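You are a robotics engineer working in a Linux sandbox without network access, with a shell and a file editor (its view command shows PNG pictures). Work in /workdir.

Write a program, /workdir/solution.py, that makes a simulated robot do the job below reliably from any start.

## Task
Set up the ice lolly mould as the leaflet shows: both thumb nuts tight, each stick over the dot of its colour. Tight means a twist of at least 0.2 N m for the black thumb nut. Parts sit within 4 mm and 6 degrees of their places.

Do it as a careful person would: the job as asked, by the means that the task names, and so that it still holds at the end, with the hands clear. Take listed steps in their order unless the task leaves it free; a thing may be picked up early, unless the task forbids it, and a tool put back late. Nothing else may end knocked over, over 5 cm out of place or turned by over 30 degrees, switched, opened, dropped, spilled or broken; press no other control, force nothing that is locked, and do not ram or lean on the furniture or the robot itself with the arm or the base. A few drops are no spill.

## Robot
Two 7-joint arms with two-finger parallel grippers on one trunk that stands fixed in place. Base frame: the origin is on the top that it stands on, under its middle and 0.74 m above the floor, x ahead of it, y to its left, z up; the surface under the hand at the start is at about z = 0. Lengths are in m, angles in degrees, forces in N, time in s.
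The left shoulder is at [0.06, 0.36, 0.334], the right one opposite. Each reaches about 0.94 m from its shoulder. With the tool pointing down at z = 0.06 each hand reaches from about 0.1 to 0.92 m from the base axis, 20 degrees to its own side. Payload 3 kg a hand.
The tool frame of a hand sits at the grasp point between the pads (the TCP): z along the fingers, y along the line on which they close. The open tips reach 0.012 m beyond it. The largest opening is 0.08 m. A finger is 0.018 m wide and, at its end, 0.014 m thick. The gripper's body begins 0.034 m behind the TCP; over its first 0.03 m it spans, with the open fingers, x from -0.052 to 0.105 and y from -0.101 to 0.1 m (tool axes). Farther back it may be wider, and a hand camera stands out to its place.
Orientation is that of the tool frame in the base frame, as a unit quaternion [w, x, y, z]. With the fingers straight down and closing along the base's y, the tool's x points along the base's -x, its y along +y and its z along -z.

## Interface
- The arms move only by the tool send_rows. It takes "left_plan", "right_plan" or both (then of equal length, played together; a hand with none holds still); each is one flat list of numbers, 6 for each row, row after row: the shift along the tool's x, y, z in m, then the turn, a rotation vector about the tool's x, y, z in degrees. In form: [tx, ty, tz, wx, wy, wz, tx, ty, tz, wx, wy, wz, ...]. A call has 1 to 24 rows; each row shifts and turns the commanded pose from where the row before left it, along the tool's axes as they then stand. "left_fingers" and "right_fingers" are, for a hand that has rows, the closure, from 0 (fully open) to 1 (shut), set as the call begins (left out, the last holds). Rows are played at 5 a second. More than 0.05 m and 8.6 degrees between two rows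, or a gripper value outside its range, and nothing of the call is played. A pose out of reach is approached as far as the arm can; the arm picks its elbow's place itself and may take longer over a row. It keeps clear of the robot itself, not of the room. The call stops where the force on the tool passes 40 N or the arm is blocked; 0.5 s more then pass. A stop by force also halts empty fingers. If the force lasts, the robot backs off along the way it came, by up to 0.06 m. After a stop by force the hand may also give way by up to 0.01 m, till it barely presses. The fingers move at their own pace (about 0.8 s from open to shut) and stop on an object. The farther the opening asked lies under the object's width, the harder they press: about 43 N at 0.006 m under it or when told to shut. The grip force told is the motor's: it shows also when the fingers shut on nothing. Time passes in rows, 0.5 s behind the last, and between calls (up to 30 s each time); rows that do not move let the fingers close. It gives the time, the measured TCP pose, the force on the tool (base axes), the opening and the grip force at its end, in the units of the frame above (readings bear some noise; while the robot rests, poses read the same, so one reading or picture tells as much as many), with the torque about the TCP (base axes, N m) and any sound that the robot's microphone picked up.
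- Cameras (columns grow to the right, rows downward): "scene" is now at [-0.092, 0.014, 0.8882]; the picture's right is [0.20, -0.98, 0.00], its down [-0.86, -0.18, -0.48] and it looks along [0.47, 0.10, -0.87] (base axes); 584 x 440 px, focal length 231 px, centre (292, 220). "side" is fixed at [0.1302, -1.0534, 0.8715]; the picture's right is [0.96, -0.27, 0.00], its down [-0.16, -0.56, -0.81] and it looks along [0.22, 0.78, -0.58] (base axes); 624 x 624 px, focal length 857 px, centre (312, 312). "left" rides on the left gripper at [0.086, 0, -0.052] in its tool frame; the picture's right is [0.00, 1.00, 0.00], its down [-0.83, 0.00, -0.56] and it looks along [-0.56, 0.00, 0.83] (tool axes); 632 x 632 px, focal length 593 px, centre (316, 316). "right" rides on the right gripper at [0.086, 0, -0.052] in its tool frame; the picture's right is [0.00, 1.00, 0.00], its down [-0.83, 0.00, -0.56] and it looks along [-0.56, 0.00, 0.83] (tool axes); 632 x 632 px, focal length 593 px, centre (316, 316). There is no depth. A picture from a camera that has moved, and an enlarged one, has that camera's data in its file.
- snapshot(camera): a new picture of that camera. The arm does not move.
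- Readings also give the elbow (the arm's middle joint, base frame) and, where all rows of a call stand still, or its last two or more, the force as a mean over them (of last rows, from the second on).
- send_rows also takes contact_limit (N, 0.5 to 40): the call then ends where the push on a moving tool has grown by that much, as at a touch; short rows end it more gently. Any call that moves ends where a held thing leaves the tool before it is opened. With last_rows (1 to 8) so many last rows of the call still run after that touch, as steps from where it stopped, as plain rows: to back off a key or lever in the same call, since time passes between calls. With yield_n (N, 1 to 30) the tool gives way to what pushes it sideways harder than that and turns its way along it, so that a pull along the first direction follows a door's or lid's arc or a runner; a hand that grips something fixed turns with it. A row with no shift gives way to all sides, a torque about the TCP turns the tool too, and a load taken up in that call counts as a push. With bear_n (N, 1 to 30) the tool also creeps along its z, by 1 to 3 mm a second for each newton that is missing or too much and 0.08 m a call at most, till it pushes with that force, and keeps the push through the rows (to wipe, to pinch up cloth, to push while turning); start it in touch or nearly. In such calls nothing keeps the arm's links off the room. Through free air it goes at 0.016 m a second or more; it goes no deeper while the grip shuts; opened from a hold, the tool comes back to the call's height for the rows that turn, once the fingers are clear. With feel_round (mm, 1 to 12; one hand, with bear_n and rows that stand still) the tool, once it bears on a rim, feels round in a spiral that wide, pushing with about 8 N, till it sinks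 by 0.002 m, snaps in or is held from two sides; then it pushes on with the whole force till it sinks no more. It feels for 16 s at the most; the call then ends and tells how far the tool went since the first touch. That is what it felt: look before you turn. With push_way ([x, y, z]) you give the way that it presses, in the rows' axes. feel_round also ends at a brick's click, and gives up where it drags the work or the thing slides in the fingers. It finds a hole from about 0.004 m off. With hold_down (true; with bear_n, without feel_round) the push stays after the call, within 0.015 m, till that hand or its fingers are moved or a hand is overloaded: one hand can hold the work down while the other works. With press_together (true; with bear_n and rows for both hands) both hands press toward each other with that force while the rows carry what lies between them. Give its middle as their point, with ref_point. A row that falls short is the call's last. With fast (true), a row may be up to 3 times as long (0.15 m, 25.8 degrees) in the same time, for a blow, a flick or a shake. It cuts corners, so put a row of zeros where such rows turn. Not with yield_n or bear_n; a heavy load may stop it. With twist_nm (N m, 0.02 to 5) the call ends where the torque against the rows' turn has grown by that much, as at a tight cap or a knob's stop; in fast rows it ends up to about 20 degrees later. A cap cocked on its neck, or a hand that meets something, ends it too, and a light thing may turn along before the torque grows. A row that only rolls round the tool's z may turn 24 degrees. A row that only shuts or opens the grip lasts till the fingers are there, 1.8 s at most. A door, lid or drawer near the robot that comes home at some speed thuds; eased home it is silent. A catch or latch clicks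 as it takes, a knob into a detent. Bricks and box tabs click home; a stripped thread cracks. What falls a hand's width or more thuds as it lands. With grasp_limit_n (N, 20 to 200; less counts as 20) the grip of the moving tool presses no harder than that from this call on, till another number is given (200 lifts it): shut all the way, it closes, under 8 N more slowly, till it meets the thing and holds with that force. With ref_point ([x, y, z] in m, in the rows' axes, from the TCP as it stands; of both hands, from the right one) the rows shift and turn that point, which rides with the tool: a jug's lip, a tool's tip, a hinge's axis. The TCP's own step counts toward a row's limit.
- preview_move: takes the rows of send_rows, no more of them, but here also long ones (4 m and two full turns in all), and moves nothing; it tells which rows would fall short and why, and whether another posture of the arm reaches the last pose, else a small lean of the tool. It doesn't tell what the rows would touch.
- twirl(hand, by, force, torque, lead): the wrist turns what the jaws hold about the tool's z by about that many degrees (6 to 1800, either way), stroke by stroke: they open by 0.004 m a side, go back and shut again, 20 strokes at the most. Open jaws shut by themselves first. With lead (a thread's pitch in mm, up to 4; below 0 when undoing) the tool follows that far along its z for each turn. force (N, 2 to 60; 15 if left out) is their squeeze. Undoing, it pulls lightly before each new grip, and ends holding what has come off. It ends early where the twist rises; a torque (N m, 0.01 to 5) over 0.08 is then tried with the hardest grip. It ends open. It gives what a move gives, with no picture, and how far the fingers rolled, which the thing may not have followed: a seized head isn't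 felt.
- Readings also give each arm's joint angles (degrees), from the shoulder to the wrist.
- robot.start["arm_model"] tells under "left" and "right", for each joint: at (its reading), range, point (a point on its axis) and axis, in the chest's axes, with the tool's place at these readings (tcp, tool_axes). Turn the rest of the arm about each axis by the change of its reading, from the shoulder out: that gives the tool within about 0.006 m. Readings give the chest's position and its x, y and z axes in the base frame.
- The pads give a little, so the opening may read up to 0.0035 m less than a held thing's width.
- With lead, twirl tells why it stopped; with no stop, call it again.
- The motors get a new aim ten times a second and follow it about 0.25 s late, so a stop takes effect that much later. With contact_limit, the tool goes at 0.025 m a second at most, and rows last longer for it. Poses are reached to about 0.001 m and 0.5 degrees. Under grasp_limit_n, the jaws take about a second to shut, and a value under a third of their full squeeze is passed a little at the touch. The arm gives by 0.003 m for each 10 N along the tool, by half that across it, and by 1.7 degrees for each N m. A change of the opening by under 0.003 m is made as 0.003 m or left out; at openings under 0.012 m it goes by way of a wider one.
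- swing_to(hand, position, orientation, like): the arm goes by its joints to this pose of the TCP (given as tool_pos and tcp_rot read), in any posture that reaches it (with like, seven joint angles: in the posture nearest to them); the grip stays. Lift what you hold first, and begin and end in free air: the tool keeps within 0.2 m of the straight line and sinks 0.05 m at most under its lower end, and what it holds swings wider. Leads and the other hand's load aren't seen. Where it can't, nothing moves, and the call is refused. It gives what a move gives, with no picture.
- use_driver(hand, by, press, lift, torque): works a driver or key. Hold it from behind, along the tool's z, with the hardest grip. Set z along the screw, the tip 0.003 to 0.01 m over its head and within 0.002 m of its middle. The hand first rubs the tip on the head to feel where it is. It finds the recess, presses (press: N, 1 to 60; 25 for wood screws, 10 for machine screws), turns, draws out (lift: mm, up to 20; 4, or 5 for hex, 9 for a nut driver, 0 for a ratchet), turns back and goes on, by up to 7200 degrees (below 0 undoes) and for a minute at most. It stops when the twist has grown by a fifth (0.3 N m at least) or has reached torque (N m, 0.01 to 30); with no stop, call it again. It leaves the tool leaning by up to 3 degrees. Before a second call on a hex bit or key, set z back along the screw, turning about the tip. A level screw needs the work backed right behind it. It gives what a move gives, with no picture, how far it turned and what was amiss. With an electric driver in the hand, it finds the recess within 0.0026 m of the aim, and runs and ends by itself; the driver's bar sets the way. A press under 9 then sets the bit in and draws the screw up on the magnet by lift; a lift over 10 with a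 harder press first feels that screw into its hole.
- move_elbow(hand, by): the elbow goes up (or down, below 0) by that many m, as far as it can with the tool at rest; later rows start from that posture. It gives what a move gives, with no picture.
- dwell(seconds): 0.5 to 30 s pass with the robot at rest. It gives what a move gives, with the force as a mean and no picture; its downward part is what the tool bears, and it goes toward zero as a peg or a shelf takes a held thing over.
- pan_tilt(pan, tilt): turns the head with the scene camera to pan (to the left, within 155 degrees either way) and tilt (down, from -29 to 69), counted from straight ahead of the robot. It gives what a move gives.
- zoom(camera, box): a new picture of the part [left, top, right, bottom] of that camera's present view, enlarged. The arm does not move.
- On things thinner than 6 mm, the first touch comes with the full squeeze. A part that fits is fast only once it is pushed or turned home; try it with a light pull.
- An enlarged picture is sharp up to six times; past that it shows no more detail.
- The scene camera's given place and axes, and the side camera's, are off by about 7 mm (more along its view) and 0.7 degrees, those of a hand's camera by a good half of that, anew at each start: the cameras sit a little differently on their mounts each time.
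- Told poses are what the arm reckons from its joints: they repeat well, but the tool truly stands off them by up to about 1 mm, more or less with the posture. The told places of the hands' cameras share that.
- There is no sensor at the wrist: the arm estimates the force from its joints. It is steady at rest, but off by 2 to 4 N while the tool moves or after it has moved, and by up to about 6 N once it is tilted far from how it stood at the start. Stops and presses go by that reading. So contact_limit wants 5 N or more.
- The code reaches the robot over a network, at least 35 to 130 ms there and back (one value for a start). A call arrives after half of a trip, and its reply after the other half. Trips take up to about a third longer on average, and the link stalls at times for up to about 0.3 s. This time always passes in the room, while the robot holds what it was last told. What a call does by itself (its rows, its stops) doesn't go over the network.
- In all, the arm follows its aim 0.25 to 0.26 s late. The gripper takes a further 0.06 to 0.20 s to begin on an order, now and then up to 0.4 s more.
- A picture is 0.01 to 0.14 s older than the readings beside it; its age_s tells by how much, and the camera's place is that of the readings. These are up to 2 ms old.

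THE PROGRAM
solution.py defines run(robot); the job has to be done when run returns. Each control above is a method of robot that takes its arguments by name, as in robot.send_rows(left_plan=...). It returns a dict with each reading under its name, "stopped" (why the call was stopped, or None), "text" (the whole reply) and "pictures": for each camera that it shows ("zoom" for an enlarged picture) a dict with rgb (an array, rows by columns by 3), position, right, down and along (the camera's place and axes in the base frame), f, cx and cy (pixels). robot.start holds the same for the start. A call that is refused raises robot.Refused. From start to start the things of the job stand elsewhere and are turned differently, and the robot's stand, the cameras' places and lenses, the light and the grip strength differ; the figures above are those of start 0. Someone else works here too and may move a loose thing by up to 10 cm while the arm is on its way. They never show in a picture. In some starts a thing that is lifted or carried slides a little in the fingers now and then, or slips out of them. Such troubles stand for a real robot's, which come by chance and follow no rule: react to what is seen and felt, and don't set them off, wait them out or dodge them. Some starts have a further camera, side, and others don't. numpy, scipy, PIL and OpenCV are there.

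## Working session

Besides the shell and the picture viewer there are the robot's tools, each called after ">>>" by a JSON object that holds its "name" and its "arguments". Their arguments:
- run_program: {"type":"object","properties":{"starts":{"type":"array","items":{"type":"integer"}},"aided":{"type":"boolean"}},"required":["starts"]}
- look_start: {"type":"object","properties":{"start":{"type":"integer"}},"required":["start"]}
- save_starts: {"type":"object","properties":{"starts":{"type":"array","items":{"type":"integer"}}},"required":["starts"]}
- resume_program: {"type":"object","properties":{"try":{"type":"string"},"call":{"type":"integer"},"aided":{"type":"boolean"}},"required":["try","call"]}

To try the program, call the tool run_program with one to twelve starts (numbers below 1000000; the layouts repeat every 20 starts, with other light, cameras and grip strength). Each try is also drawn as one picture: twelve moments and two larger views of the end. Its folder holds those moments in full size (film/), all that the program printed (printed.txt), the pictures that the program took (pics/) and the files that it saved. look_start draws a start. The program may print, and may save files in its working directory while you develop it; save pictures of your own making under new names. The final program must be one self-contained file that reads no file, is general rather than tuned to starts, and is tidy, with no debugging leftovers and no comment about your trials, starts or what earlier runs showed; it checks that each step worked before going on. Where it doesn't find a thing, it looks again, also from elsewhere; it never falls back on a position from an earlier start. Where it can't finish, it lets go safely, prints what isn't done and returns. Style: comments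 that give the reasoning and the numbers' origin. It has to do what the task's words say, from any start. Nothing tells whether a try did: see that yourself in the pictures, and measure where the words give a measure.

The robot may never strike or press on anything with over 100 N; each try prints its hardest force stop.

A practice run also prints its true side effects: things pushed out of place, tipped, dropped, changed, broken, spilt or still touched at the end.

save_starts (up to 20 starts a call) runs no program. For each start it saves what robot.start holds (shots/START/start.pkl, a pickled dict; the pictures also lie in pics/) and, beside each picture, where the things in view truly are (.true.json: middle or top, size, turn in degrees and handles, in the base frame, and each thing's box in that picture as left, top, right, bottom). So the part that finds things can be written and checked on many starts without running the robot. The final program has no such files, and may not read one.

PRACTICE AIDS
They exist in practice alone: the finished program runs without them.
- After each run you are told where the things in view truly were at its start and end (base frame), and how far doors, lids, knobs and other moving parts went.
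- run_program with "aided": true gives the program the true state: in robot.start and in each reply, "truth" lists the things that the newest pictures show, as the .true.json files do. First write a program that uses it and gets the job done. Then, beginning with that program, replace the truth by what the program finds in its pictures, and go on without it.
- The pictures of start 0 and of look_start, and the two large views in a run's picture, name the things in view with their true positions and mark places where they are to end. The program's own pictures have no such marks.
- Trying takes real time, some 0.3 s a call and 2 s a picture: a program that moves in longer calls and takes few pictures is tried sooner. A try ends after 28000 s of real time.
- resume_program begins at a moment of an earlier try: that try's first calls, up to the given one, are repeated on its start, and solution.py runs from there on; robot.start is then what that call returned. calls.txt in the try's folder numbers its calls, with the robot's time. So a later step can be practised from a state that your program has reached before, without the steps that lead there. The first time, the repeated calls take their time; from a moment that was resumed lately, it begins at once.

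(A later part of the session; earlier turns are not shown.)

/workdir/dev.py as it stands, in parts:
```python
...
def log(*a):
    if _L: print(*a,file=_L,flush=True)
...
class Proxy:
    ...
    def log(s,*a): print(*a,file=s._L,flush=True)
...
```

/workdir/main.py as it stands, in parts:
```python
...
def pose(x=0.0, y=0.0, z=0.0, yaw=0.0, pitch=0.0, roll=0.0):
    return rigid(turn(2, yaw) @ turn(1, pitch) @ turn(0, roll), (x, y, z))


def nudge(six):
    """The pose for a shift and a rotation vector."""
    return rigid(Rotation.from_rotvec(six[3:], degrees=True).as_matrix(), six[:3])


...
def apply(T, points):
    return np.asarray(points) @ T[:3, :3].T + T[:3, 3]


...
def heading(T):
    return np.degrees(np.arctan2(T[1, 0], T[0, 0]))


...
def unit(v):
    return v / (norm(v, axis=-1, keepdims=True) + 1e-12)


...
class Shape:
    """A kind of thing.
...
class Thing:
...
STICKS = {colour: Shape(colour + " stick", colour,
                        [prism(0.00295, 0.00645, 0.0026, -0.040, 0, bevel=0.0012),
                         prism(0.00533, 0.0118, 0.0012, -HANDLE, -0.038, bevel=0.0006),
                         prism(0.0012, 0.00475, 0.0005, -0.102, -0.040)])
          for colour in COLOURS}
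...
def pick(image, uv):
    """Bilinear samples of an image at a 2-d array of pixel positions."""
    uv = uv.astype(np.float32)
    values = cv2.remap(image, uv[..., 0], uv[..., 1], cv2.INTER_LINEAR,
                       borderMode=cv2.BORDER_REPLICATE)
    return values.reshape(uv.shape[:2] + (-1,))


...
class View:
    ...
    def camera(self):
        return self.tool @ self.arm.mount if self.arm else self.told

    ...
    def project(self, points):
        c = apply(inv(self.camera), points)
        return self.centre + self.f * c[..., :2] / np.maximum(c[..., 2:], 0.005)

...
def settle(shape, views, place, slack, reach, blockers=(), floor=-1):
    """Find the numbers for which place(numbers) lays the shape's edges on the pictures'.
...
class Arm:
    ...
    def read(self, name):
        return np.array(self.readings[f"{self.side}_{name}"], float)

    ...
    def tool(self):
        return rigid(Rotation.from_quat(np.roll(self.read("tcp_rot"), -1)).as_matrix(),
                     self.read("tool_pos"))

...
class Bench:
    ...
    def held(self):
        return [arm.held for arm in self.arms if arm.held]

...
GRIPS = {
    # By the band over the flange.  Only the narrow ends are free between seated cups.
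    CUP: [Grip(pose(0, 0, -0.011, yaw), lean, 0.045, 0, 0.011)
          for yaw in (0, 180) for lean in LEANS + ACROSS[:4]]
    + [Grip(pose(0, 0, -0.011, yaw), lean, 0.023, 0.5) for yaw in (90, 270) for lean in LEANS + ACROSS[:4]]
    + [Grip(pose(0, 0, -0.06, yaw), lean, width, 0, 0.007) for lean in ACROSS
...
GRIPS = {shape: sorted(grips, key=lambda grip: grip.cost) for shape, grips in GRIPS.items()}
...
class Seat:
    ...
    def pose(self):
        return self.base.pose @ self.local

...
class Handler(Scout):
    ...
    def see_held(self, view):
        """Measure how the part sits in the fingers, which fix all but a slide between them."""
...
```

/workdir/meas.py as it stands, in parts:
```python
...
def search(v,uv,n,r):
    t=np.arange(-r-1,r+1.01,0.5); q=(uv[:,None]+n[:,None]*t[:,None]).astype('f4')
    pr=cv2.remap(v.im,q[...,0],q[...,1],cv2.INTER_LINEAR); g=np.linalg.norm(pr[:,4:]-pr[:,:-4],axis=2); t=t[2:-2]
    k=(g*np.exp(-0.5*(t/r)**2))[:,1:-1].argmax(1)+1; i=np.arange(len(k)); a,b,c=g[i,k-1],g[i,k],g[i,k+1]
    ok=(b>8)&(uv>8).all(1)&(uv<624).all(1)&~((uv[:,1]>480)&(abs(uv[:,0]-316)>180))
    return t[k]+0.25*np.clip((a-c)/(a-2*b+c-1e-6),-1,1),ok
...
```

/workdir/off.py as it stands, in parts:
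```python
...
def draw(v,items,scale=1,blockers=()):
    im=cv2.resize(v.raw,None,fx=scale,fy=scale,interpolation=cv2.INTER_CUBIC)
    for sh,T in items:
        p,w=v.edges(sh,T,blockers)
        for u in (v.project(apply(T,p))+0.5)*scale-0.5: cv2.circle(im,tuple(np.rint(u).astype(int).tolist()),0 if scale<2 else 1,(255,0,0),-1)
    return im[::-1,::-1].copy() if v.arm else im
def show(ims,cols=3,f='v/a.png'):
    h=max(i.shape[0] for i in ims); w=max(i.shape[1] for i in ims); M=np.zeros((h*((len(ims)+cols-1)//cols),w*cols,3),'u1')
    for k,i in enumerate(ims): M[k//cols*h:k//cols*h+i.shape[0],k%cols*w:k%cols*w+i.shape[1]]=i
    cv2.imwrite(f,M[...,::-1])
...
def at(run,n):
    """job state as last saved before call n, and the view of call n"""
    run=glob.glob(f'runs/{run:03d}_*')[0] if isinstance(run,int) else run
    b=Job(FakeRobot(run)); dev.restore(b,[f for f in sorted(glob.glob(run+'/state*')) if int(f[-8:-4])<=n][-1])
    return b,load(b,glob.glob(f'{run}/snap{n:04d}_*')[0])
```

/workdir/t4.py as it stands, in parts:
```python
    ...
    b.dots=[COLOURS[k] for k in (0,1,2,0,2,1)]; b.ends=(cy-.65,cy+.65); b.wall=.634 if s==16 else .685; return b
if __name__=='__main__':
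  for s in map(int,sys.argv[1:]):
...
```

View /workdir/v/a.png

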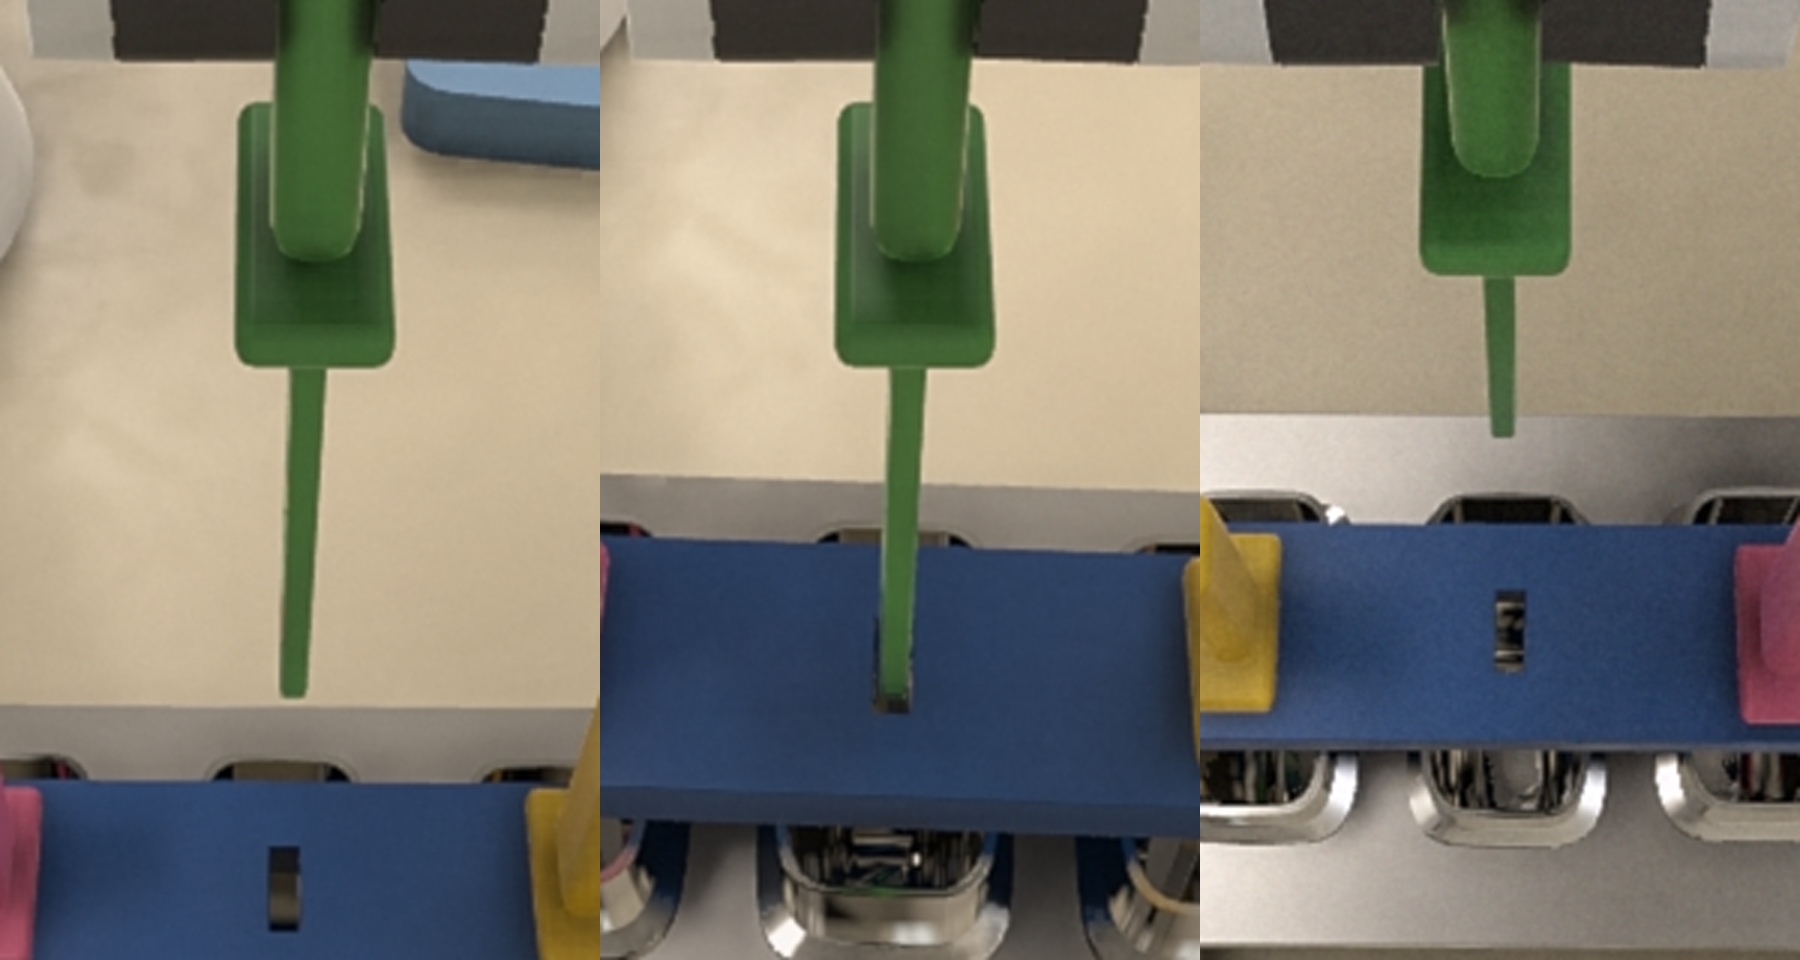

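View /workdir/v/b.png

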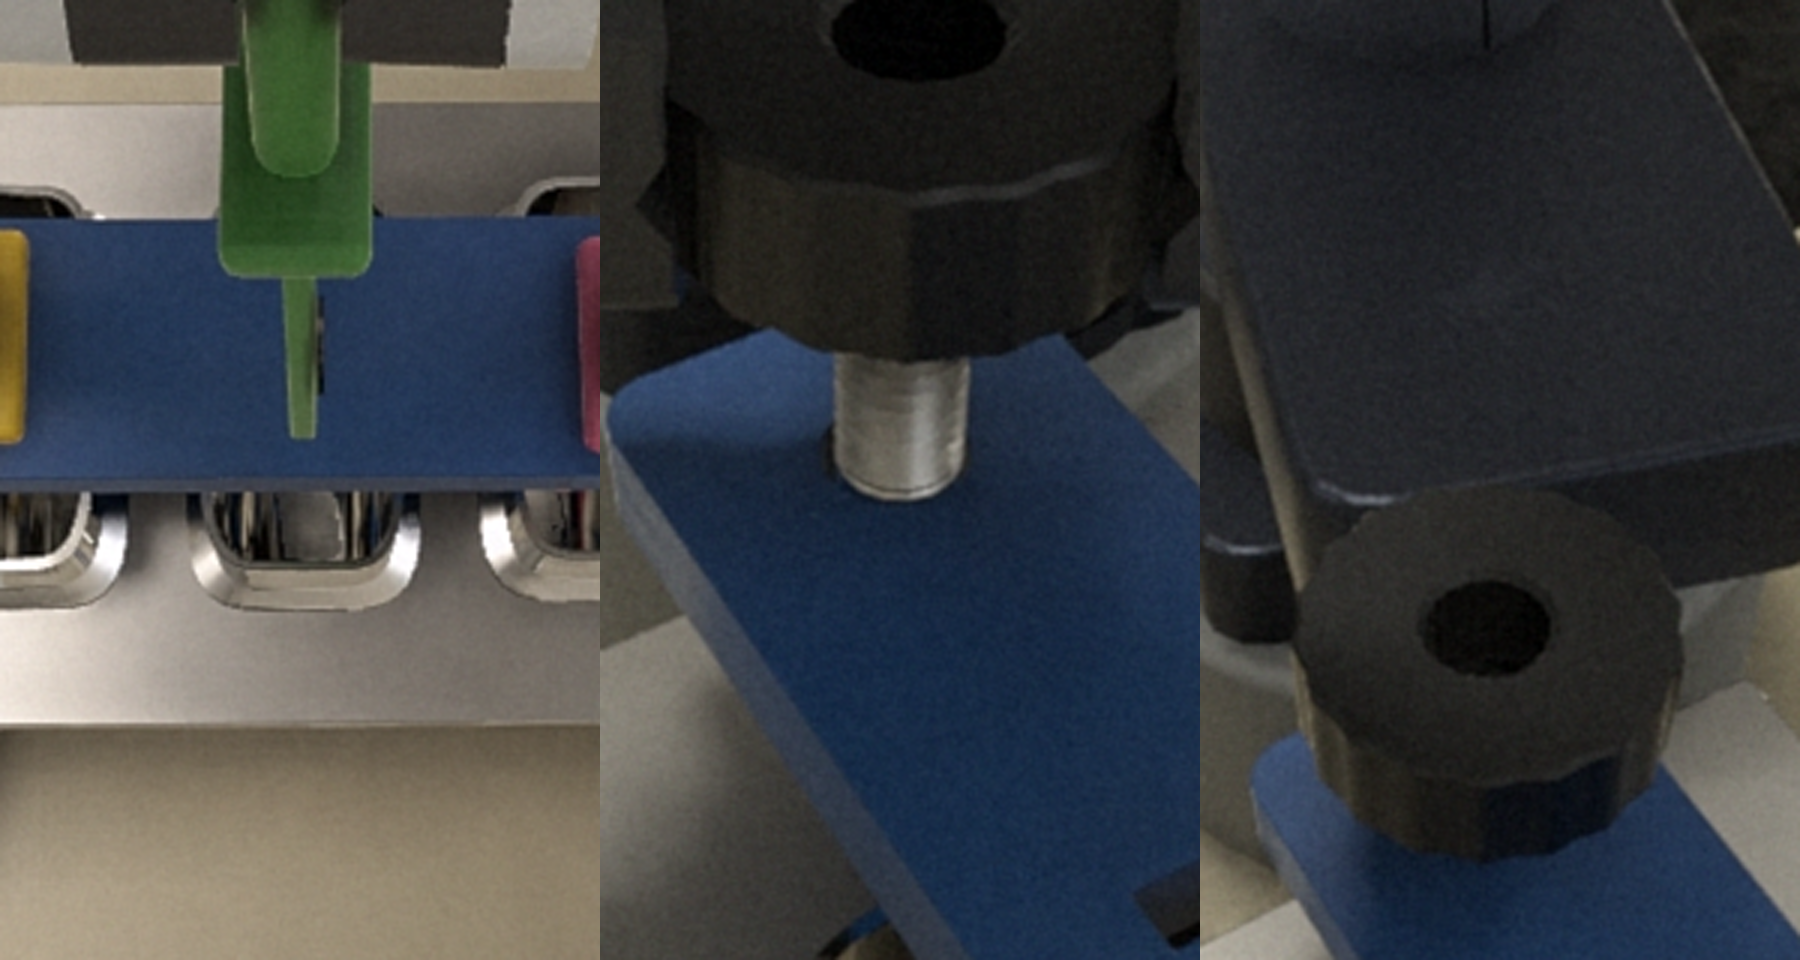

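```bash
cd /workdir && export OMP_NUM_THREADS=1 && cat > t2.py <<'E'
"""held sticks: collect the first high view of each, with the nominal grip"""
from off import *
def cases(pattern):
    for run in sorted(glob.glob(pattern)):
        L=open(run+'/log.txt').read().split('\n'); plan=None
        for i,l in enumerate(L):
            if l.startswith('PLAN') and 'stick' in l: plan=l; first=True
            if l.startswith('held') and 'stick' in l and plan:
                n=int(L[i-1].split()[0][1:]); w=plan.split(); col=w[1]; lean=float(w[6]); yaw=float(re.search(r'y(-?[\d.]+)',plan[plan.index('('):]).group(1))
                b,v=at(run,n); sh=STICKS[col]
                g=[g for g in GRIPS[sh] if g.lean==lean and abs(heading(g.at)-yaw)<1][0]
                ent=next((x for x in L[i:] if x.startswith('entry')),'entry ? 0')
                v.arm.held,v.arm.grip,v.arm.grasp=Thing(sh,v.tool@inv(g.tool)),g,g.tool; v.held=sh
                yield run[-2:],n,b,v,first,ent[6:]
                first=False
if __name__=='__main__':
    ims=[]
    for run,n,b,v,first,ent in cases('runs/019_*'):
        b.see_held(v); a=v.arm; sh=a.held.shape
        c=v.project(apply(a.held.pose,(0,0,-.102))).astype(int)
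        im=draw(v,[(sh,a.held.pose)],4)[::-1,::-1]
        im=im[4*(c[1]-30):4*(c[1]+40),4*(c[0]-18):4*(c[0]+18)][::-1,::-1].copy()
        cv2.putText(im,f'{run} {a.grip.lean} {ent[0]}',(2,14),0,.5,(255,255,255)); ims.append(im)
    show(ims,13)
E
python3 t2.py
```

```text
(no output)
```

View /workdir/v/a.png

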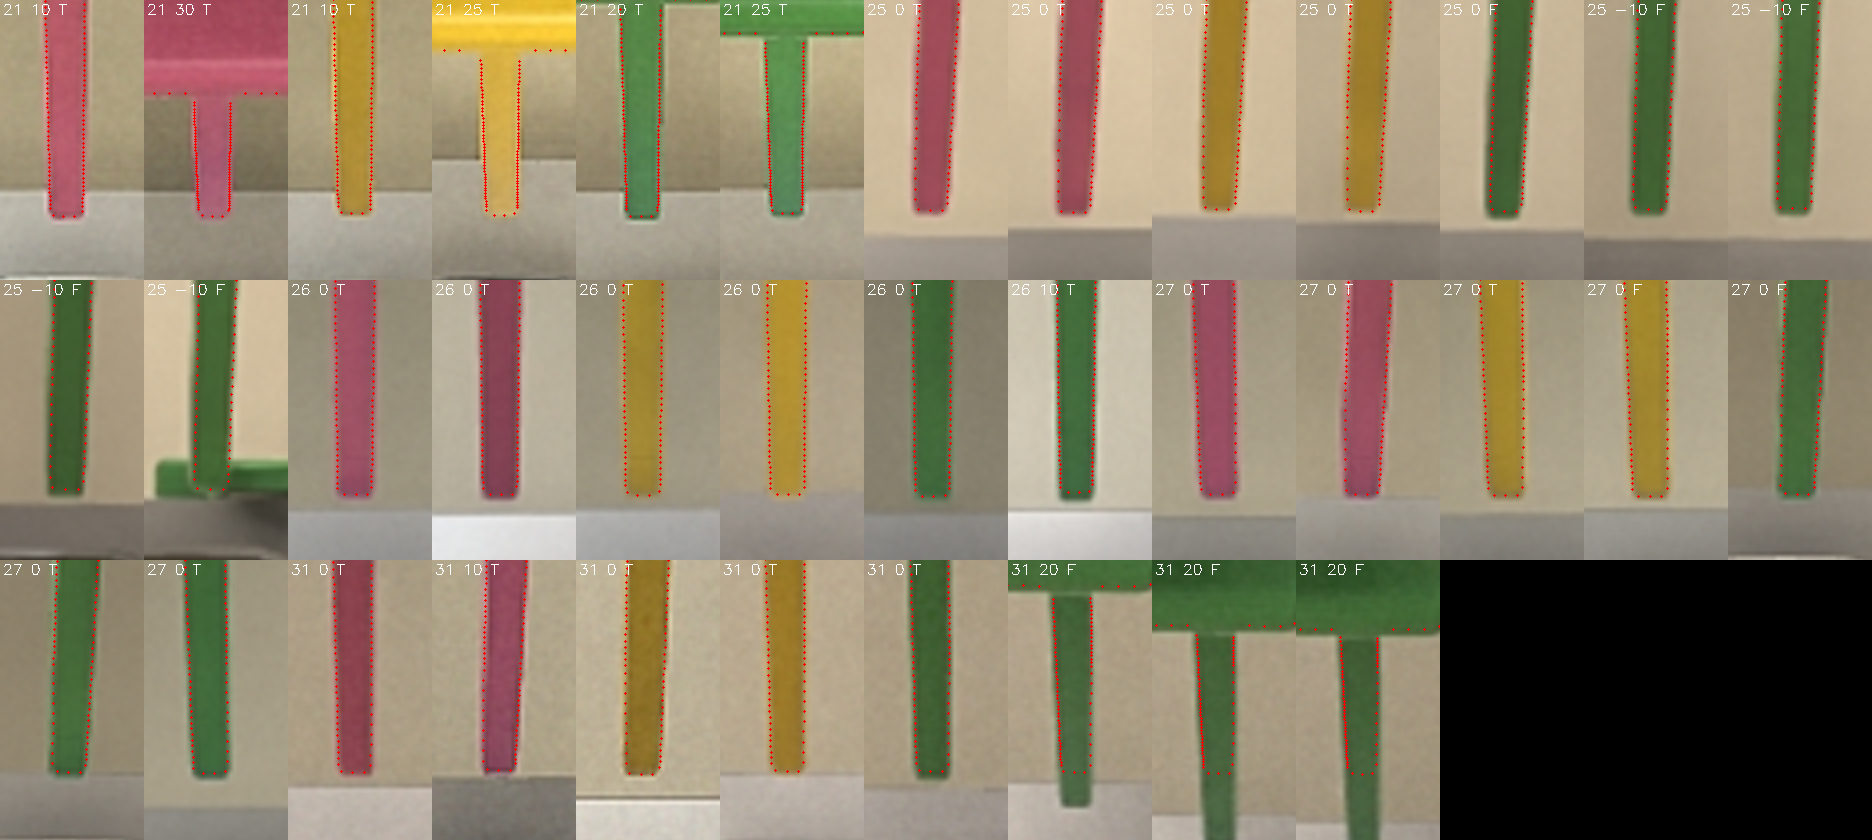

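```bash
cd /workdir && export OMP_NUM_THREADS=1 && cat > t3.py <<'E'
from t2 import *
PLAIN=Shape('stick','any',STICKS['pink'].solids)
ims=[]
for run,n,b,view,first,ent in cases('runs/019_*'):
    arm=view.arm; shape,grasp=arm.held.shape,arm.grasp
    def ending(swivel):
        where = view.tool @ pose(pitch=swivel) @ inv(grasp)
        edge = np.copysign(0.00475, apply(inv(where), view.camera[:3, 3])[1]) * (arm.grip.width < 0.008)
        tip, inner = view.project(apply(where, [(0, edge, -shape.depth), (0, edge, 0.001 - shape.depth)]))
        rgb = pick(view.rgb, tip + np.outer((1, -1), np.arange(1, 9))[..., None] * unit(inner - tip))
        before, beyond = np.tanh(KEYS[shape.key](*rgb.T) / (rgb.max(2).T + 10) / PURITY[shape.key] * 4 - 2).mean(0)
        return before - beyond - abs(swivel) / 100
    sw=max(np.arange(-20, 20, 0.25), key=ending)
    grasp = grasp @ pose(pitch=-sw)
    out=[]
    w0,s0=settle(shape,[view],lambda six: view.tool @ nudge(six) @ inv(grasp),(0.002, 0.0007, 0.001, 1, 3, 1), 25)
    view.held=PLAIN
    w1,s1=settle(PLAIN,[view],lambda six: view.tool @ nudge(six) @ inv(grasp),(0.002, 0.0007, 0.001, 1, 3, 1), 25)
    g1=inv(w0)@view.tool
    w2,s2=settle(PLAIN,[view],lambda six: view.tool @ nudge(six) @ inv(g1),(0.002, 0.0007, 0.002, 1, 3, 1), 1)
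    N=view.tool@inv(arm.grasp)
    print(run,shape.key[0],arm.grip.lean,ent,sw,*[(str((apply(inv(N)@w,(0,0,-.102))+(0,0,.102)).round(4)*1000),round(float(s),2)) for w,s in((w0,s0),(w1,s1),(w2,s2))])
    c=view.project(apply(w2,(0,0,-.102))).astype(int)
    im=draw(view,[(PLAIN,w2)],4)[::-1,::-1]
    im=im[4*(c[1]-30):4*(c[1]+40),4*(c[0]-18):4*(c[0]+18)][::-1,::-1].copy()
    cv2.putText(im,f'{run} {arm.grip.lean} {ent[0]}',(2,14),0,.5,(255,255,255)); ims.append(im)
show(ims,13)
E
python3 t3.py
```

```text
21 p 10 True 8.1 -0.75 ('[-0.1  1.1  1.3]', 1.0) ('[-0.   0.9  1.3]', 1.0) ('[-0.1  0.6  2. ]', 1.0)
21 p 30 True 7.2 -0.25 ('[-0.2  0.5  0.8]', 1.0) ('[-0.1  0.2  1.2]', 0.95) ('[-0.   0.   1.9]', 0.96)
21 y 10 True 7.9 -1.0 ('[-0.1  1.3  1.3]', 1.0) ('[-0.   1.6  0.5]', 1.0) ('[-0.   1.3  1.1]', 1.0)
21 y 25 True 8.5 0.5 ('[-0.2 -0.7  0.5]', 1.0) ('[-0.2 -1.   0.9]', 0.92) ('[-0.2 -0.8  0.8]', 1.0)
21 g 20 True 7.5 -0.25 ('[-0.1  0.7  0.1]', 0.98) ('[-0.1 -0.2  2. ]', 0.99) ('[-0.1 -0.3  2.4]', 1.0)
21 g 25 True 7.8 -0.5 ('[-0.1  1.3 -0.3]', 1.0) ('[-0.1  0.4  1.7]', 1.0) ('[-0.1  0.2  2.3]', 1.0)
25 p 0 True 8.0 -2.0 ('[0.5 3.5 0.2]', 0.96) ('[0.4 2.1 1.7]', 1.0) ('[0.4 2.  2.1]', 1.0)
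25 p 0 True 7.0 -1.75 ('[ 0.4  3.5 -0.2]', 0.97) ('[0.3 2.1 1.7]', 1.0) ('[0.3 2.1 1.8]', 1.0)
25 y 0 True 7.9 -1.25 ('[0.4 2.4 0.3]', 0.98) ('[0.4 2.  0.8]', 1.0) ('[0.4 2.  1. ]', 1.0)
25 y 0 True 7.7 -1.5 ('[0.4 2.2 1. ]', 0.99) ('[0.5 2.  1.3]', 1.0) ('[0.5 1.9 1.5]', 1.0)
25 g 0 False 3.3 -1.75 ('[ 0.8  4.  -0.8]', 0.93) ('[0.5 2.1 1.4]', 0.97) ('[0.5 1.6 2.1]', 0.97)
25 g -10 False 1.7 -0.75 ('[-0.6 -2.6 -1.3]', 0.9) ('[-0.4  1.2  0.4]', 0.98) ('[-0.4  1.2  0.4]', 0.99)
25 g -10 False 2.2 -0.75 ('[-0.7 -2.3 -1.3]', 0.89) ('[-0.4  1.5  0.4]', 0.98) ('[-0.4  1.6  0.4]', 0.98)
25 g -10 False 2.9 -0.25 ('[-0.7 -2.  -1.4]', 0.93) ('[-0.4  1.3  0.6]', 1.0) ('[-0.5  1.1  0.6]', 1.0)
25 g -10 False 3.9 0.5 ('[-0.7 -0.7 -1.2]', 0.84) ('[-0.4  3.1  0.7]', 0.98) ('[-0.4  3.4  0.7]', 0.97)
26 p 0 True 7.7 -1.5 ('[-0.   2.7  0.2]', 1.0) ('[-0.   2.3  0.3]', 0.99) ('[-0.   2.2  0.5]', 0.99)
26 p 0 True 8.2 -1.75 ('[ 0.1  3.4 -0.3]', 1.0) ('[0.1 0.8 0.9]', 0.99) ('[0.1 2.1 1.3]', 1.0)
26 y 0 True 7.9 -1.25 ('[-0.   2.2  0.5]', 1.0) ('[-0.   2.1  0.5]', 0.99) ('[-0.   2.   0.7]', 1.0)
26 y 0 True 8.7 -1.25 ('[-0.1  2.3  0.6]', 0.97) ('[-0.   1.9  1.3]', 1.0) ('[-0.   1.9  1.4]', 1.0)
26 g 0 True 8.9 -1.5 ('[0.1 2.8 0.3]', 1.0) ('[0.1 2.5 0.4]', 0.99) ('[0.1 2.4 0.7]', 0.99)
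26 g 10 True 7.7 -1.5 ('[ 0.1  3.3 -0.5]', 1.0) ('[0.1 1.3 2.1]', 1.0) ('[0.1 1.  2.8]', 1.0)
27 p 0 True 7.5 -1.75 ('[0.  2.9 0.4]', 1.0) ('[0.  2.2 1. ]', 0.99) ('[0.  1.9 1.5]', 1.0)
27 p 0 True 7.9 -1.75 ('[ 0.1  3.3 -0.1]', 0.98) ('[0.2 2.6 0.4]', 0.98) ('[0.2 2.9 0.1]', 0.99)
27 y 0 True 7.7 -1.0 ('[0.  2.3 0.2]', 1.0) ('[-0.1  2.   0.3]', 1.0) ('[-0.1  1.8  0.6]', 1.0)
27 y 0 False 4.5 -1.25 ('[0.1 2.1 0.9]', 1.0) ('[0.  1.7 1.3]', 1.0) ('[0.  1.3 1.9]', 1.0)
27 g 0 False 2.6 -1.25 ('[ 0.1  2.6 -0.2]', 0.99) ('[0.1 1.5 1.2]', 1.0) ('[0.1 1.2 1.7]', 1.0)
27 g 0 True 7.7 -1.75 ('[ 0.1  3.4 -0.1]', 0.99) ('[0.1 2.4 1.1]', 1.0) ('[0.1 2.1 1.6]', 1.0)
27 g 0 True 7.4 -2.0 ('[0.  3.9 0.1]', 1.0) ('[0.1 2.6 1.4]', 1.0) ('[0.1 2.3 2. ]', 1.0)
31 p 0 True 8.1 -1.25 ('[-0.1  2.7 -0.3]', 0.96) ('[-0.   1.7  1.1]', 0.98) ('[0.  1.6 1.4]', 1.0)
31 p 10 True 7.1 -1.0 ('[-0.8 -2.2 -0.2]', 0.87) ('[-0.9 -1.7  0.5]', 1.0) ('[-0.8 -1.8  0.2]', 0.97)
31 y 0 True 8.4 -0.75 ('[0.8 1.3 0.6]', 0.98) ('[0.9 1.6 0.1]', 0.99) ('[0.9 1.4 0.4]', 1.0)
31 y 0 True 8.2 -1.25 ('[-0.   2.3  0.2]', 0.98) ('[-0.   1.7  0.6]', 0.99) ('[-0.   1.7  0.7]', 0.99)
31 g 0 True 8.3 -2.0 ('[ 0.   4.  -0.4]', 0.96) ('[0.  2.1 1.6]', 0.97) ('[0.  1.9 2.1]', 0.99)
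31 g 20 False 2.2 -0.75 ('[ 0.   4.3 -0.9]', 0.93) ('[ 0.1 -1.6  1.4]', 0.95) ('[0.  0.4 2.2]', 0.96)
31 g 20 False 2.9 -0.75 ('[-0.   5.  -0.6]', 0.91) ('[ 0.1 -1.6  1.6]', 0.93) ('[0.1 0.2 2.6]', 0.96)
31 g 20 False 3.4 -0.75 ('[-0.2  7.8 -0.1]', 0.85) ('[ 0.1 -1.5  1.7]', 0.95) ('[0.  0.3 3. ]', 0.93)
```

```bash
cd /workdir && export W=200; ./ln 019_start31 175 182; echo ...; ./ln 019_start31 193 200; echo ...; ./ln 019_start31 221 231; echo ...; ./ln 019_start31 283 291; grep -m3 -A0 -n calibrated runs/019_start31/log.txt; echo ...; ./ln 019_start31 375 380; echo ...; ./ln 019_start31 461 468 | cut -c1-330; grep -n twirl runs/019_start31/log.txt | grep '!!' | sed 's/.*!!//' | sed 's/; the comm.*//' | sort | uniq -c | sort -rn | head
```

```text
#175 266.8 rows r  p[0.0932 0.1025 0.113] F[0.8 -0.7 0.1] g0.0451/26.7 q[8 38 73 140 -59 44 -128]
#176 268.1 rows r  p[0.0928 0.1023 0.2327] F[-1.0 -0.4 -0.1] g0.0451/26.4 q[-11 37 100 139 -45 58 -134]
#177 269.3 rows r  p[0.1445 0.0721 0.2527] F[-0.6 0.7 0.8] g0.0451/27.0 q[-24 43 107 141 -47 63 -138]
 REFUSED swing_to it found no way there; nothing moved {'position': [0.276 -0.057 0.343] 'like': [-7.924 -3.197 82.118 125.352 -34.006 108.593 -151.95]}
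 REFUSED swing_to it found no way there; nothing moved {'position': [0.276 -0.057 0.343] 'like': [-7.924 -3.197 82.118 125.352 -34.006 108.593 -165.5]}
 REFUSED swing_to it found no way there; nothing moved {'position': [0.276 -0.057 0.343] 'like': [-7.924 -3.197 82.118 125.352 -34.006 108.593 -138.4]}
#178 276.2 swing_to r  p[0.2807 -0.0176 0.3769] F[1.6 0.9 0.9] g0.0451/26.9 q[-22 14 106 121 -48 114 -151]
 REFUSED swing_to it found no way there; nothing moved {'position': [0.308 -0.076 0.233] 'like': [41.503 -21.487 7.77 157.207 4.075 44.172 -165.5]}
 REFUSED swing_to it found no way there; nothing moved {'position': [0.27 -0.07 0.22] 'like': [9.552 -3.493 56.685 139.254 -21.712 79.286 -158.3]}
TROUBLE the right arm has no clear way
 REFUSED swing_to it found no way there; nothing moved {'position': [0.431 -0.416 0.465] 'like': [3.8 -15.25 5.3 118.65 -31.25 109.7 -75.55]}
 REFUSED swing_to it found no way there; nothing moved {'position': [0.409 -0.337 0.43] 'like': [3.8 -15.25 0.0 118.65 0.0 109.7 -75.55]}
 REFUSED swing_to it found no way there; nothing moved {'position': [0.431 -0.416 0.465] 'like': [3.8 -15.25 5.3 118.65 -31.25 109.7 0.0]}
 REFUSED swing_to it found no way there; nothing moved {'position': [0.409 -0.337 0.43] 'like': [3.8 -15.25 0.0 118.65 0.0 109.7 0.0]}
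 REFUSED swing_to it found no way there; nothing moved {'position': [0.431 -0.416 0.465] 'like': [3.8 -15.25 5.3 118.65 -31.25 109.7 -151.1]}
 REFUSED swing_to it found no way there; nothing moved {'position': [0.431 -0.416 0.465] 'like': [3.8 -15.25 5.3 118.65 -31.25 109.7 -75.55]}
 REFUSED swing_to it found no way there; nothing moved {'position': [0.409 -0.337 0.43] 'like': [3.8 -15.25 0.0 118.65 0.0 109.7 -75.55]}
 REFUSED swing_to it found no way there; nothing moved {'position': [0.431 -0.416 0.465] 'like': [3.8 -15.25 5.3 118.65 -31.25 109.7 0.0]}
 REFUSED swing_to it found no way there; nothing moved {'position': [0.409 -0.337 0.43] 'like': [3.8 -15.25 0.0 118.65 0.0 109.7 0.0]}
 REFUSED swing_to it found no way there; nothing moved {'position': [0.431 -0.416 0.465] 'like': [3.8 -15.25 5.3 118.65 -31.25 109.7 -151.1]}
 REFUSED swing_to it found no way there; nothing moved {'position': [0.431 -0.416 0.465] 'like': [3.8 -15.25 5.3 118.65 -31.25 109.7 -75.55]}
 REFUSED swing_to it found no way there; nothing moved {'position': [0.409 -0.337 0.43] 'like': [3.8 -15.25 0.0 118.65 0.0 109.7 -75.55]}
 REFUSED swing_to it found no way there; nothing moved {'position': [0.431 -0.416 0.465] 'like': [3.8 -15.25 5.3 118.65 -31.25 109.7 0.0]}
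 REFUSED swing_to it found no way there; nothing moved {'position': [0.409 -0.337 0.43] 'like': [3.8 -15.25 0.0 118.65 0.0 109.7 0.0]}
 REFUSED swing_to it found no way there; nothing moved {'position': [0.431 -0.416 0.465] 'like': [3.8 -15.25 5.3 118.65 -31.25 109.7 -151.1]}
 REFUSED swing_to it found no way there; nothing moved {'position': [0.452 -0.267 0.487] 'like': [-23.676 -7.032 52.263 106.277 -32.158 119.086 -90.8]}
 REFUSED swing_to it found no way there; nothing moved {'position': [0.452 -0.267 0.487] 'like': [-23.676 -7.032 52.263 106.277 -32.158 119.086 -30.5]}
 REFUSED swing_to it found no way there; nothing moved {'position': [0.452 -0.267 0.487] 'like': [-23.676 -7.032 52.263 106.277 -32.158 119.086 -151.1]}
 REFUSED swing_to it found no way there; nothing moved {'position': [0.375 -0.285 0.512] 'like': [-23.676 -13.958 52.263 111.911 -32.158 132.329 -90.8]}
 REFUSED swing_to it found no way there; nothing moved {'position': [0.328 -0.477 0.489] 'like': [-23.676 -13.958 0.0 111.911 0.0 132.329 -90.8]}
 REFUSED swing_to it found no way there; nothing moved {'position': [0.362 -0.33 0.528] 'like': [1.771 -20.871 1.586 109.711 2.814 125.308 4.0]}
 REFUSED swing_to it found no way there; nothing moved {'position': [0.371 -0.18 0.4] 'like': [-10.315 -3.185 53.593 115.506 -22.343 119.854 -73.55]}
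 REFUSED swing_to it found no way there; nothing moved {'position': [0.371 -0.18 0.4] 'like': [-10.315 -3.185 53.593 115.506 -22.343 119.854 4.0]}
 REFUSED swing_to it found no way there; nothing moved {'position': [0.371 -0.18 0.4] 'like': [-10.315 -3.185 53.593 115.506 -22.343 119.854 -151.1]}
 REFUSED swing_to it found no way there; nothing moved {'position': [0.381 -0.418 0.474] 'like': [-10.315 -13.797 0.0 112.029 0.0 123.126 -73.55]}
 REFUSED swing_to it found no way there; nothing moved {'position': [0.362 -0.08 0.528] 'like': [30.466 -7.303 1.55 97.512 19.979 118.284 37.0]}
 REFUSED swing_to it found no way there; nothing moved {'position': [0.316 -0.061 0.382] 'like': [4.033 3.599 53.575 109.406 -13.76 116.342 -57.05]}
 REFUSED swing_to it found no way there; nothing moved {'position': [0.316 -0.061 0.382] 'like': [4.033 3.599 53.575 109.406 -13.76 116.342 37.0]}
#179 284.9 swing_to r  p[0.3163 -0.0611 0.3814] F[0.7 0.2 1.8] g0.0451/26.6 q[5 4 53 109 -14 116 -151]
#180 290.0 swing_to r  p[0.3621 -0.08 0.5284] F[0.9 0.4 -0.2] g0.0451/27.0 q[24 -7 8 98 20 118 36]
#181 290.9 rows r  p[0.3619 -0.08 0.528] F[0.7 0.5 0.0] g0.0451/26.9 q[24 -8 8 98 21 118 36]
review frame (261.5 -104.5 0.0 y31.3 t0.0) (261.8 -104.9 -0.7 y31.1 t0.0) 0.9578947368421052
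STOCK leaflet(521.0 -51.0 0.0 y-3.0 t0.0) frame(261.8 -104.9 0.0 y31.1 t0.0) cup(361.2 -80.0 527.5 y-180.0 t34.1) cup(285.2 200.1 82.0 y88.2 t0.0) thumb nut(233.3 -352.6 15.1 y0.9 t0.0)
PLAN cup right 0 0.1 0 0 4 (0.0 0.0 -11.0 y180.0 t0.0) (361.2 -80.0 527.5 y-180.0 t34.1)
...
#193 307.6 rows r  p[0.3077 -0.0777 0.2335] F[-0.2 -1.4 -0.1] g0.0541/0.1 q[56 -22 -8 157 -4 44 21]
#194 308.3 rows r  p[0.3078 -0.0775 0.2332] F[0.0 -1.2 0.1] g0.0541/0.1 q[56 -22 -8 157 -4 44 21]
base frame (262.1 -104.8 0.0 y31.4 t0.0) (262.1 -105.1 -0.6 y31.5 t0.1) 0.86
sits cup (0.4 -0.3 0.5 y0.0 t1.4) 0.9 1.0
PLAN cup right 1.5 2.2 -20 0 1 (0.0 0.0 -11.0 y0.0 t0.0) (285.2 200.1 82.0 y88.2 t0.0)
#196 309.7 rows r {'lim': 200 'fingers': 0.238} p[0.3078 -0.0775 0.2331] F[0.0 -1.2 0.1] g0.061/0.1 q[56 -22 -8 157 -4 44 21]
#197 311.9 swing_to r  p[0.2837 0.1554 0.2354] F[-0.5 -0.1 0.4] g0.061/0.1 q[73 4 -6 136 19 23 -38]
#198 312.7 rows r  p[0.2838 0.1551 0.2355] F[-0.5 0.0 0.4] g0.061/0.0 q[73 4 -6 136 19 23 -38]
see cup (285.2 200.1 82.0 y88.2 t0.0) (285.2 200.1 82.0 y88.2 t0.0) 0.0 False
TROUBLE the cup is not where it was
#200 314.9 swing_to r  p[0.5535 -0.3476 0.3896] F[-0.2 0.0 0.4] g0.061/0.0 q[49 -20 -48 126 4 64 -20]
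...
review frame (262.1 -105.1 0.0 y31.5 t0.0) (262.0 -104.5 -0.2 y31.3 t0.0) 0.9884393063583815
STOCK leaflet(521.0 -51.0 0.0 y-3.0 t0.0) frame(262.0 -104.5 0.0 y31.3 t0.0) cup holder(344.5 230.4 20.5 y90.1 t0.0) tray(327.6 -416.0 20.9 y-85.1 t0.0) cup(236.8 439.6 81.9 y121.8 t0.0) guide bar(335
PLAN cup right 5.1 2.2 -20 0 1 (0.0 0.0 -11.0 y0.0 t0.0) (236.8 439.6 81.9 y121.8 t0.0)
#222 355.2 rows r {'lim': 200 'fingers': 0.238} p[0.3224 -0.17 0.528] F[-1.1 0.7 1.8] g0.061/0.0 q[25 -21 0 111 16 121 29]
#223 358.1 swing_to r  p[0.3123 0.3715 0.2553] F[-1.5 -0.3 0.2] g0.061/0.0 q[31 54 56 75 -32 57 -39]
#224 359.3 rows r  p[0.261 0.401 0.235] F[2.0 0.4 0.0] g0.061/0.1 q[38 57 54 73 -33 55 -35]
#225 360.0 rows r  p[0.2608 0.4008 0.2351] F[1.1 1.2 -0.1] g0.061/0.0 q[38 57 54 73 -33 55 -35]
see cup (236.8 439.6 81.9 y121.8 t0.0) (236.3 440.1 81.0 y122.0 t0.0) 1.0 True
#227 361.8 rows r  p[0.2369 0.4391 0.1186] F[0.1 0.2 0.4] g0.061/0.1 q[49 70 47 61 -36 50 -36]
#228 362.6 rows r  p[0.2373 0.4388 0.1187] F[-0.2 0.2 0.0] g0.061/0.1 q[49 70 47 61 -36 50 -36]
see cup (236.3 440.1 81.0 y122.0 t0.0) (237.0 439.9 82.1 y122.1 t0.1) 0.98 True
 both (237.1 439.6 82.3 y122.2 t0.1)
#230 364.0 rows r {'contact_limit': 8} p[0.2372 0.4387 0.1109] F[0.3 0.8 2.4] g0.061/0.0 q[49 71 47 61 -36 49 -36] !! right hand out of reach approached as far as the arm can: row 4 (row 4: the arm wo
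TROUBLE the right arm fell short: None
...
#283 445.6 rows r {'lim': 200 'fingers': 0.425} p[0.2653 -0.1029 0.2372] F[0.3 0.8 0.3] g0.0456/0.1 q[35 -5 10 139 10 86 10]
#284 448.5 swing_to r  p[0.3594 -0.5038 0.1655] F[0.9 -0.1 -0.5] g0.0456/0.1 q[-37 -13 15 159 -5 47 -24]
#285 449.3 rows r  p[0.3595 -0.5034 0.1654] F[0.9 -0.1 -0.4] g0.0456/0.0 q[-37 -13 15 159 -5 47 -24]
see guide bar (335.4 -505.5 37.5 y4.9 t0.0) (335.5 -505.7 38.0 y4.9 t0.0) 1.0 True
#287 450.7 rows r  p[0.3351 -0.5062 0.0801] F[1.0 0.5 1.1] g0.0456/0.1 q[-40 1 14 163 -16 30 -16]
#288 451.4 rows r  p[0.3352 -0.5061 0.0804] F[0.9 0.6 1.0] g0.0456/0.1 q[-40 1 14 163 -16 30 -16]
see guide bar (335.5 -505.7 38.0 y4.9 t0.0) (335.5 -505.8 38.2 y4.9 t0.1) 0.99 True
 both (335.5 -505.8 38.2 y5.0 t0.0)
#290 452.7 rows r {'contact_limit': 8} p[0.3357 -0.5067 0.0763] F[0.6 0.5 2.7] g0.0456/0.0 q[-40 2 13 162 -17 29 -16] !! stopped in row 3 (right hand)
TROUBLE the fingers met something on the way to the guide bar
39:calibrated right [-2.2  0.6 -8.5] 0.98
--
57:calibrated left [ 2.7 -4.1 -4.8] 0.98
...
sits guide bar (0.0 0.6 0.9 y0.1 t0.1) 1.2 0.96
PLAN thumb nut left 3.9 0.0 0 0 1 (0.0 0.0 -13.0 y-150.0 t0.0) (236.2 -343.6 35.0 y-1.1 t0.0)
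#376 567.1 rows l {'lim': 200 'fingers': 0.475} p[0.2366 0.8443 0.3179] F[1.1 0.3 0.2] g0.0422/0.0 q[30 -15 -95 116 -16 75 0]
#377 569.2 swing_to r  p[0.5217 -0.4264 0.2702] F[-0.1 1.0 0.6] g0.0388/0.0 q[36 -12 -45 137 -6 53 8]
#378 571.4 swing_to r  p[0.2357 -0.8444 0.3176] F[-0.8 0.2 0.3] g0.0388/0.0 q[30 -15 -95 116 -15 75 0]
TROUBLE the left arm has no clear way
#379 576.5 swing_to l  p[0.3925 0.6195 0.5285] F[0.2 1.7 -0.5] g0.0422/0.0 q[-26 -4 -3 94 -18 120 -33]
#380 577.2 rows l  p[0.3925 0.6196 0.5285] F[0.2 1.6 -0.6] g0.0422/0.1 q[-26 -4 -3 94 -18 120 -33]
...
#461 789.1 rows l  p[0.3682 -0.04 0.1211] F[0.2 -1.2 0.1] g0.0386/0.0 q[22 16 30 136 -15 30 -25]
#462 797.7 twirl l {'by': 150 'torque': 0.32 'lead': 1.25} p[0.3643 -0.0336 0.1214] F[0.7 -2.1 -0.6] g0.0411/0.0 q[-6 24 56 136 -36 35 -161] !! fingers rolled: 150.0 strokes: 2
#463 799.9 rows l  p[0.3688 -0.0393 0.1208] F[-0.2 -0.6 -1.3] g0.0411/0.0 q[21 16 29 136 -15 30 -25]
#464 807.9 twirl l {'by': 150 'torque': 0.32 'lead': 1.25} p[0.3656 -0.0327 0.1216] F[0.5 -1.1 -1.2] g0.041/0.2 q[-6 24 56 136 -35 35 -161] !! fingers rolled: 150.0 strokes: 2
#465 810.0 rows l  p[0.3682 -0.0405 0.1213] F[2.6 -0.6 -0.4] g0.041/0.1 q[22 16 30 136 -15 31 -25]
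#466 831.7 twirl l {'by': 150 'torque': 0.32 'lead': 1.25} p[0.3647 -0.0258 0.1208] F[0.1 -1.1 -0.3] g0.0581/0.1 q[7 17 43 138 -22 32 -95] !! fingers rolled: 109.0 strokes: 3 stopped: it turns too har
#467 833.2 rows l  p[0.3645 -0.0255 0.1657] F[0.7 -0.8 -1.2] g0.0581/0.1 q[2 10 49 138 -12 36 -102]
TROUBLE the thumb nut did not get tight: it turns too hard or the strokes slip at about 0.29 N m
#468 835.6 swing_to l  p[0.4965 0.3515 0.4273] F[2.4 -0.7 0.3] g0.0581/0.1 q[-17 -13 25 117 -17 92 -71]
     50  fingers rolled: 150.0 strokes: 2
      2  fingers rolled: 150.0 strokes: 3
      1  fingers rolled: 59.0 strokes: 2 stopped: the twist at the wrist rose to the torque asked for
      1  fingers rolled: 109.0 strokes: 3 stopped: it turns too hard, or the strokes slip, at about 0.29 N m
      1  fingers rolled: 108.0 strokes: 3 stopped: the twist at the wrist rose to the torque asked for
```

```bash
cd /workdir && export W=125; ./ln 019_start31 427 446 | sed "s/{'by.*25}//"; for r in 21 25 26 27; do grep twirl runs/019_start$r/log.txt | sed 's/.*twirl \(.\).*by.: \([0-9]*\).* p\[\([^]]*\)\].*rolled: \([0-9]*\).*strokes: \([0-9]*\)/\1 \2 \3 \4 \5/' | awk 'NR<3||/stopped/{print NR, $0}' | cut -c1-70; done; grep -h "out of reach" runs/019_start31/log.txt | sed 's/.*!!//' | cut -c1-250
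```

```text
#427 652.7 rows l {'lim': 200 'fingers': 0.562} p[0.3696 -0.0399 0.1248] F[1.9 -2.4 0.9] g0.0354/0.0 q[54 24 -1 116 -2 65 -4]
#428 654.1 rows l  p[0.3696 -0.04 0.1549] F[1.3 -2.0 0.1] g0.0354/0.1 q[53 21 0 116 -2 69 -4]
#429 654.8 rows l  p[0.3779 -0.0523 0.1678] F[1.5 -1.6 -0.3] g0.0354/0.0 q[54 22 0 112 -2 71 -4]
#430 655.6 rows l  p[0.3781 -0.0525 0.1679] F[1.5 -1.5 -0.3] g0.0354/0.1 q[53 22 0 112 -2 71 -4]
base guide bar (261.6 -105.5 99.0 y31.4 t0.0) (261.0 -105.0 99.2 y31.4 t0.0) 0.99
base frame (261.0 -105.0 0.0 y31.4 t0.0) (261.4 -105.7 0.2 y31.6 t0.0) 0.99
sits thumb nut (-0.1 -0.0 0.1 y0.6 t1.0) 0.5 0.67
TIGHTEN left 3.3 150 [ 55.   6.  -3. 136.   1.  38. -36.]
#432 657.3 rows l {'lim': 200 'fingers': 0.475} p[0.3781 -0.0525 0.1679] F[1.6 -1.5 -0.3] g0.0423/0.0 q[53 22 0 112 -2 71 -4]
#433 658.8 swing_to l  p[0.3687 -0.0401 0.181] F[2.0 -1.4 0.5] g0.0423/0.0 q[49 6 4 136 0 38 -36]
#434 659.5 rows l  p[0.3686 -0.0402 0.1809] F[2.1 -1.4 0.5] g0.0423/0.0 q[49 6 4 136 0 38 -36]
base guide bar (261.4 -105.7 99.0 y31.6 t0.0) (260.6 -104.8 99.2 y31.5 t0.0) 0.99
base frame (260.6 -104.8 0.0 y31.5 t0.0) (261.0 -105.6 -0.9 y31.6 t0.1) 0.97
#436 660.6 rows l  p[0.3688 -0.0393 0.142] F[1.8 -1.6 0.1] g0.0423/0.1 q[53 11 -1 137 1 32 -37]
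#437 662.3 rows l {'contact_limit': 8} p[0.3686 -0.0394 0.1223] F[0.6 -1.6 0.3] g0.0423/0.1 q[53 14 -1 137 1 30 -37]
#438 670.8 twirl l  p[0.3689 -0.0387 0.122] F[0.0 -1.0 0.2] g0.0411/0.1 q[16 17 34 136
#439 672.9 rows l  p[0.3683 -0.0402 0.1221] F[1.1 -0.9 -0.4] g0.0411/0.0 q[38 14 13 136 -6 30 -31]
#440 681.3 twirl l  p[0.368 -0.0368 0.1214] F[1.1 -1.4 0.5] g0.0411/0.1 q[5 20 45 136 
#441 683.4 rows l  p[0.3683 -0.0396 0.1211] F[1.2 -0.5 0.6] g0.0411/0.0 q[30 15 21 136 -10 30 -28]
#442 691.8 twirl l  p[0.3675 -0.0375 0.1216] F[2.0 0.4 0.6] g0.0386/0.0 q[0 22 50 136 
#443 693.9 rows l  p[0.3682 -0.04 0.1216] F[-1.6 -1.1 0.3] g0.0386/0.0 q[26 15 25 136 -13 31 -26]
#444 702.3 twirl l  p[0.3673 -0.036 0.1218] F[-0.4 -1.3 -1.3] g0.0411/0.1 q[-3 23 53 1
#445 704.4 rows l  p[0.3687 -0.0403 0.1213] F[0.1 0.8 0.3] g0.0411/0.0 q[24 16 28 136 -14 30 -26]
#446 712.8 twirl l  p[0.3669 -0.0362 0.1216] F[-0.3 -0.7 0.9] g0.0411/0.1 q[-5 24 55 1
1 l 150 0.2848, -0.3362, 0.1213 150 2
2 l 150 0.2844, -0.3364, 0.1214 150 2
22 l 150 0.2826, -0.3357, 0.1203 61 3 stopped: the twist at the wrist 
37 l 150 0.2769, -0.0828, 0.1161 64 4 stopped: the twist at the wrist 
1 r 150 0.326, 0.1647, 0.1216 150 2
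2 r 150 0.3251, 0.1649, 0.1212 150 2
15 r 150 0.3253, 0.1641, 0.116 63 3 stopped: the twist at the wrist ro
39 r 105 0.0756, 0.131, 0.115 32 2 stopped: the twist at the wrist ros
1 l 150 0.3493, 0.1057, 0.1213 150 2
2 l 150 0.349, 0.105, 0.1213 150 2
15 l 150 0.3486, 0.1049, 0.1158 85 3 stopped: the twist at the wrist r
30 r 150 0.3499, 0.3565, 0.1189 112 3 stopped: the twist at the wrist 
1 l 150 0.2886, -0.1261, 0.1216 150 2
2 l 150 0.2883, -0.1255, 0.1208 150 2
15 l 150 0.2883, -0.1251, 0.1148 64 3 stopped: the twist at the wrist 
30 r 150 0.3028, 0.1266, 0.116 85 4 stopped: the twist at the wrist ro
 right hand out of reach, approached as far as the arm can: row 4 (row 4: the arm would meet the robot's body; short by 0.004 m and 0.0 degrees)
```

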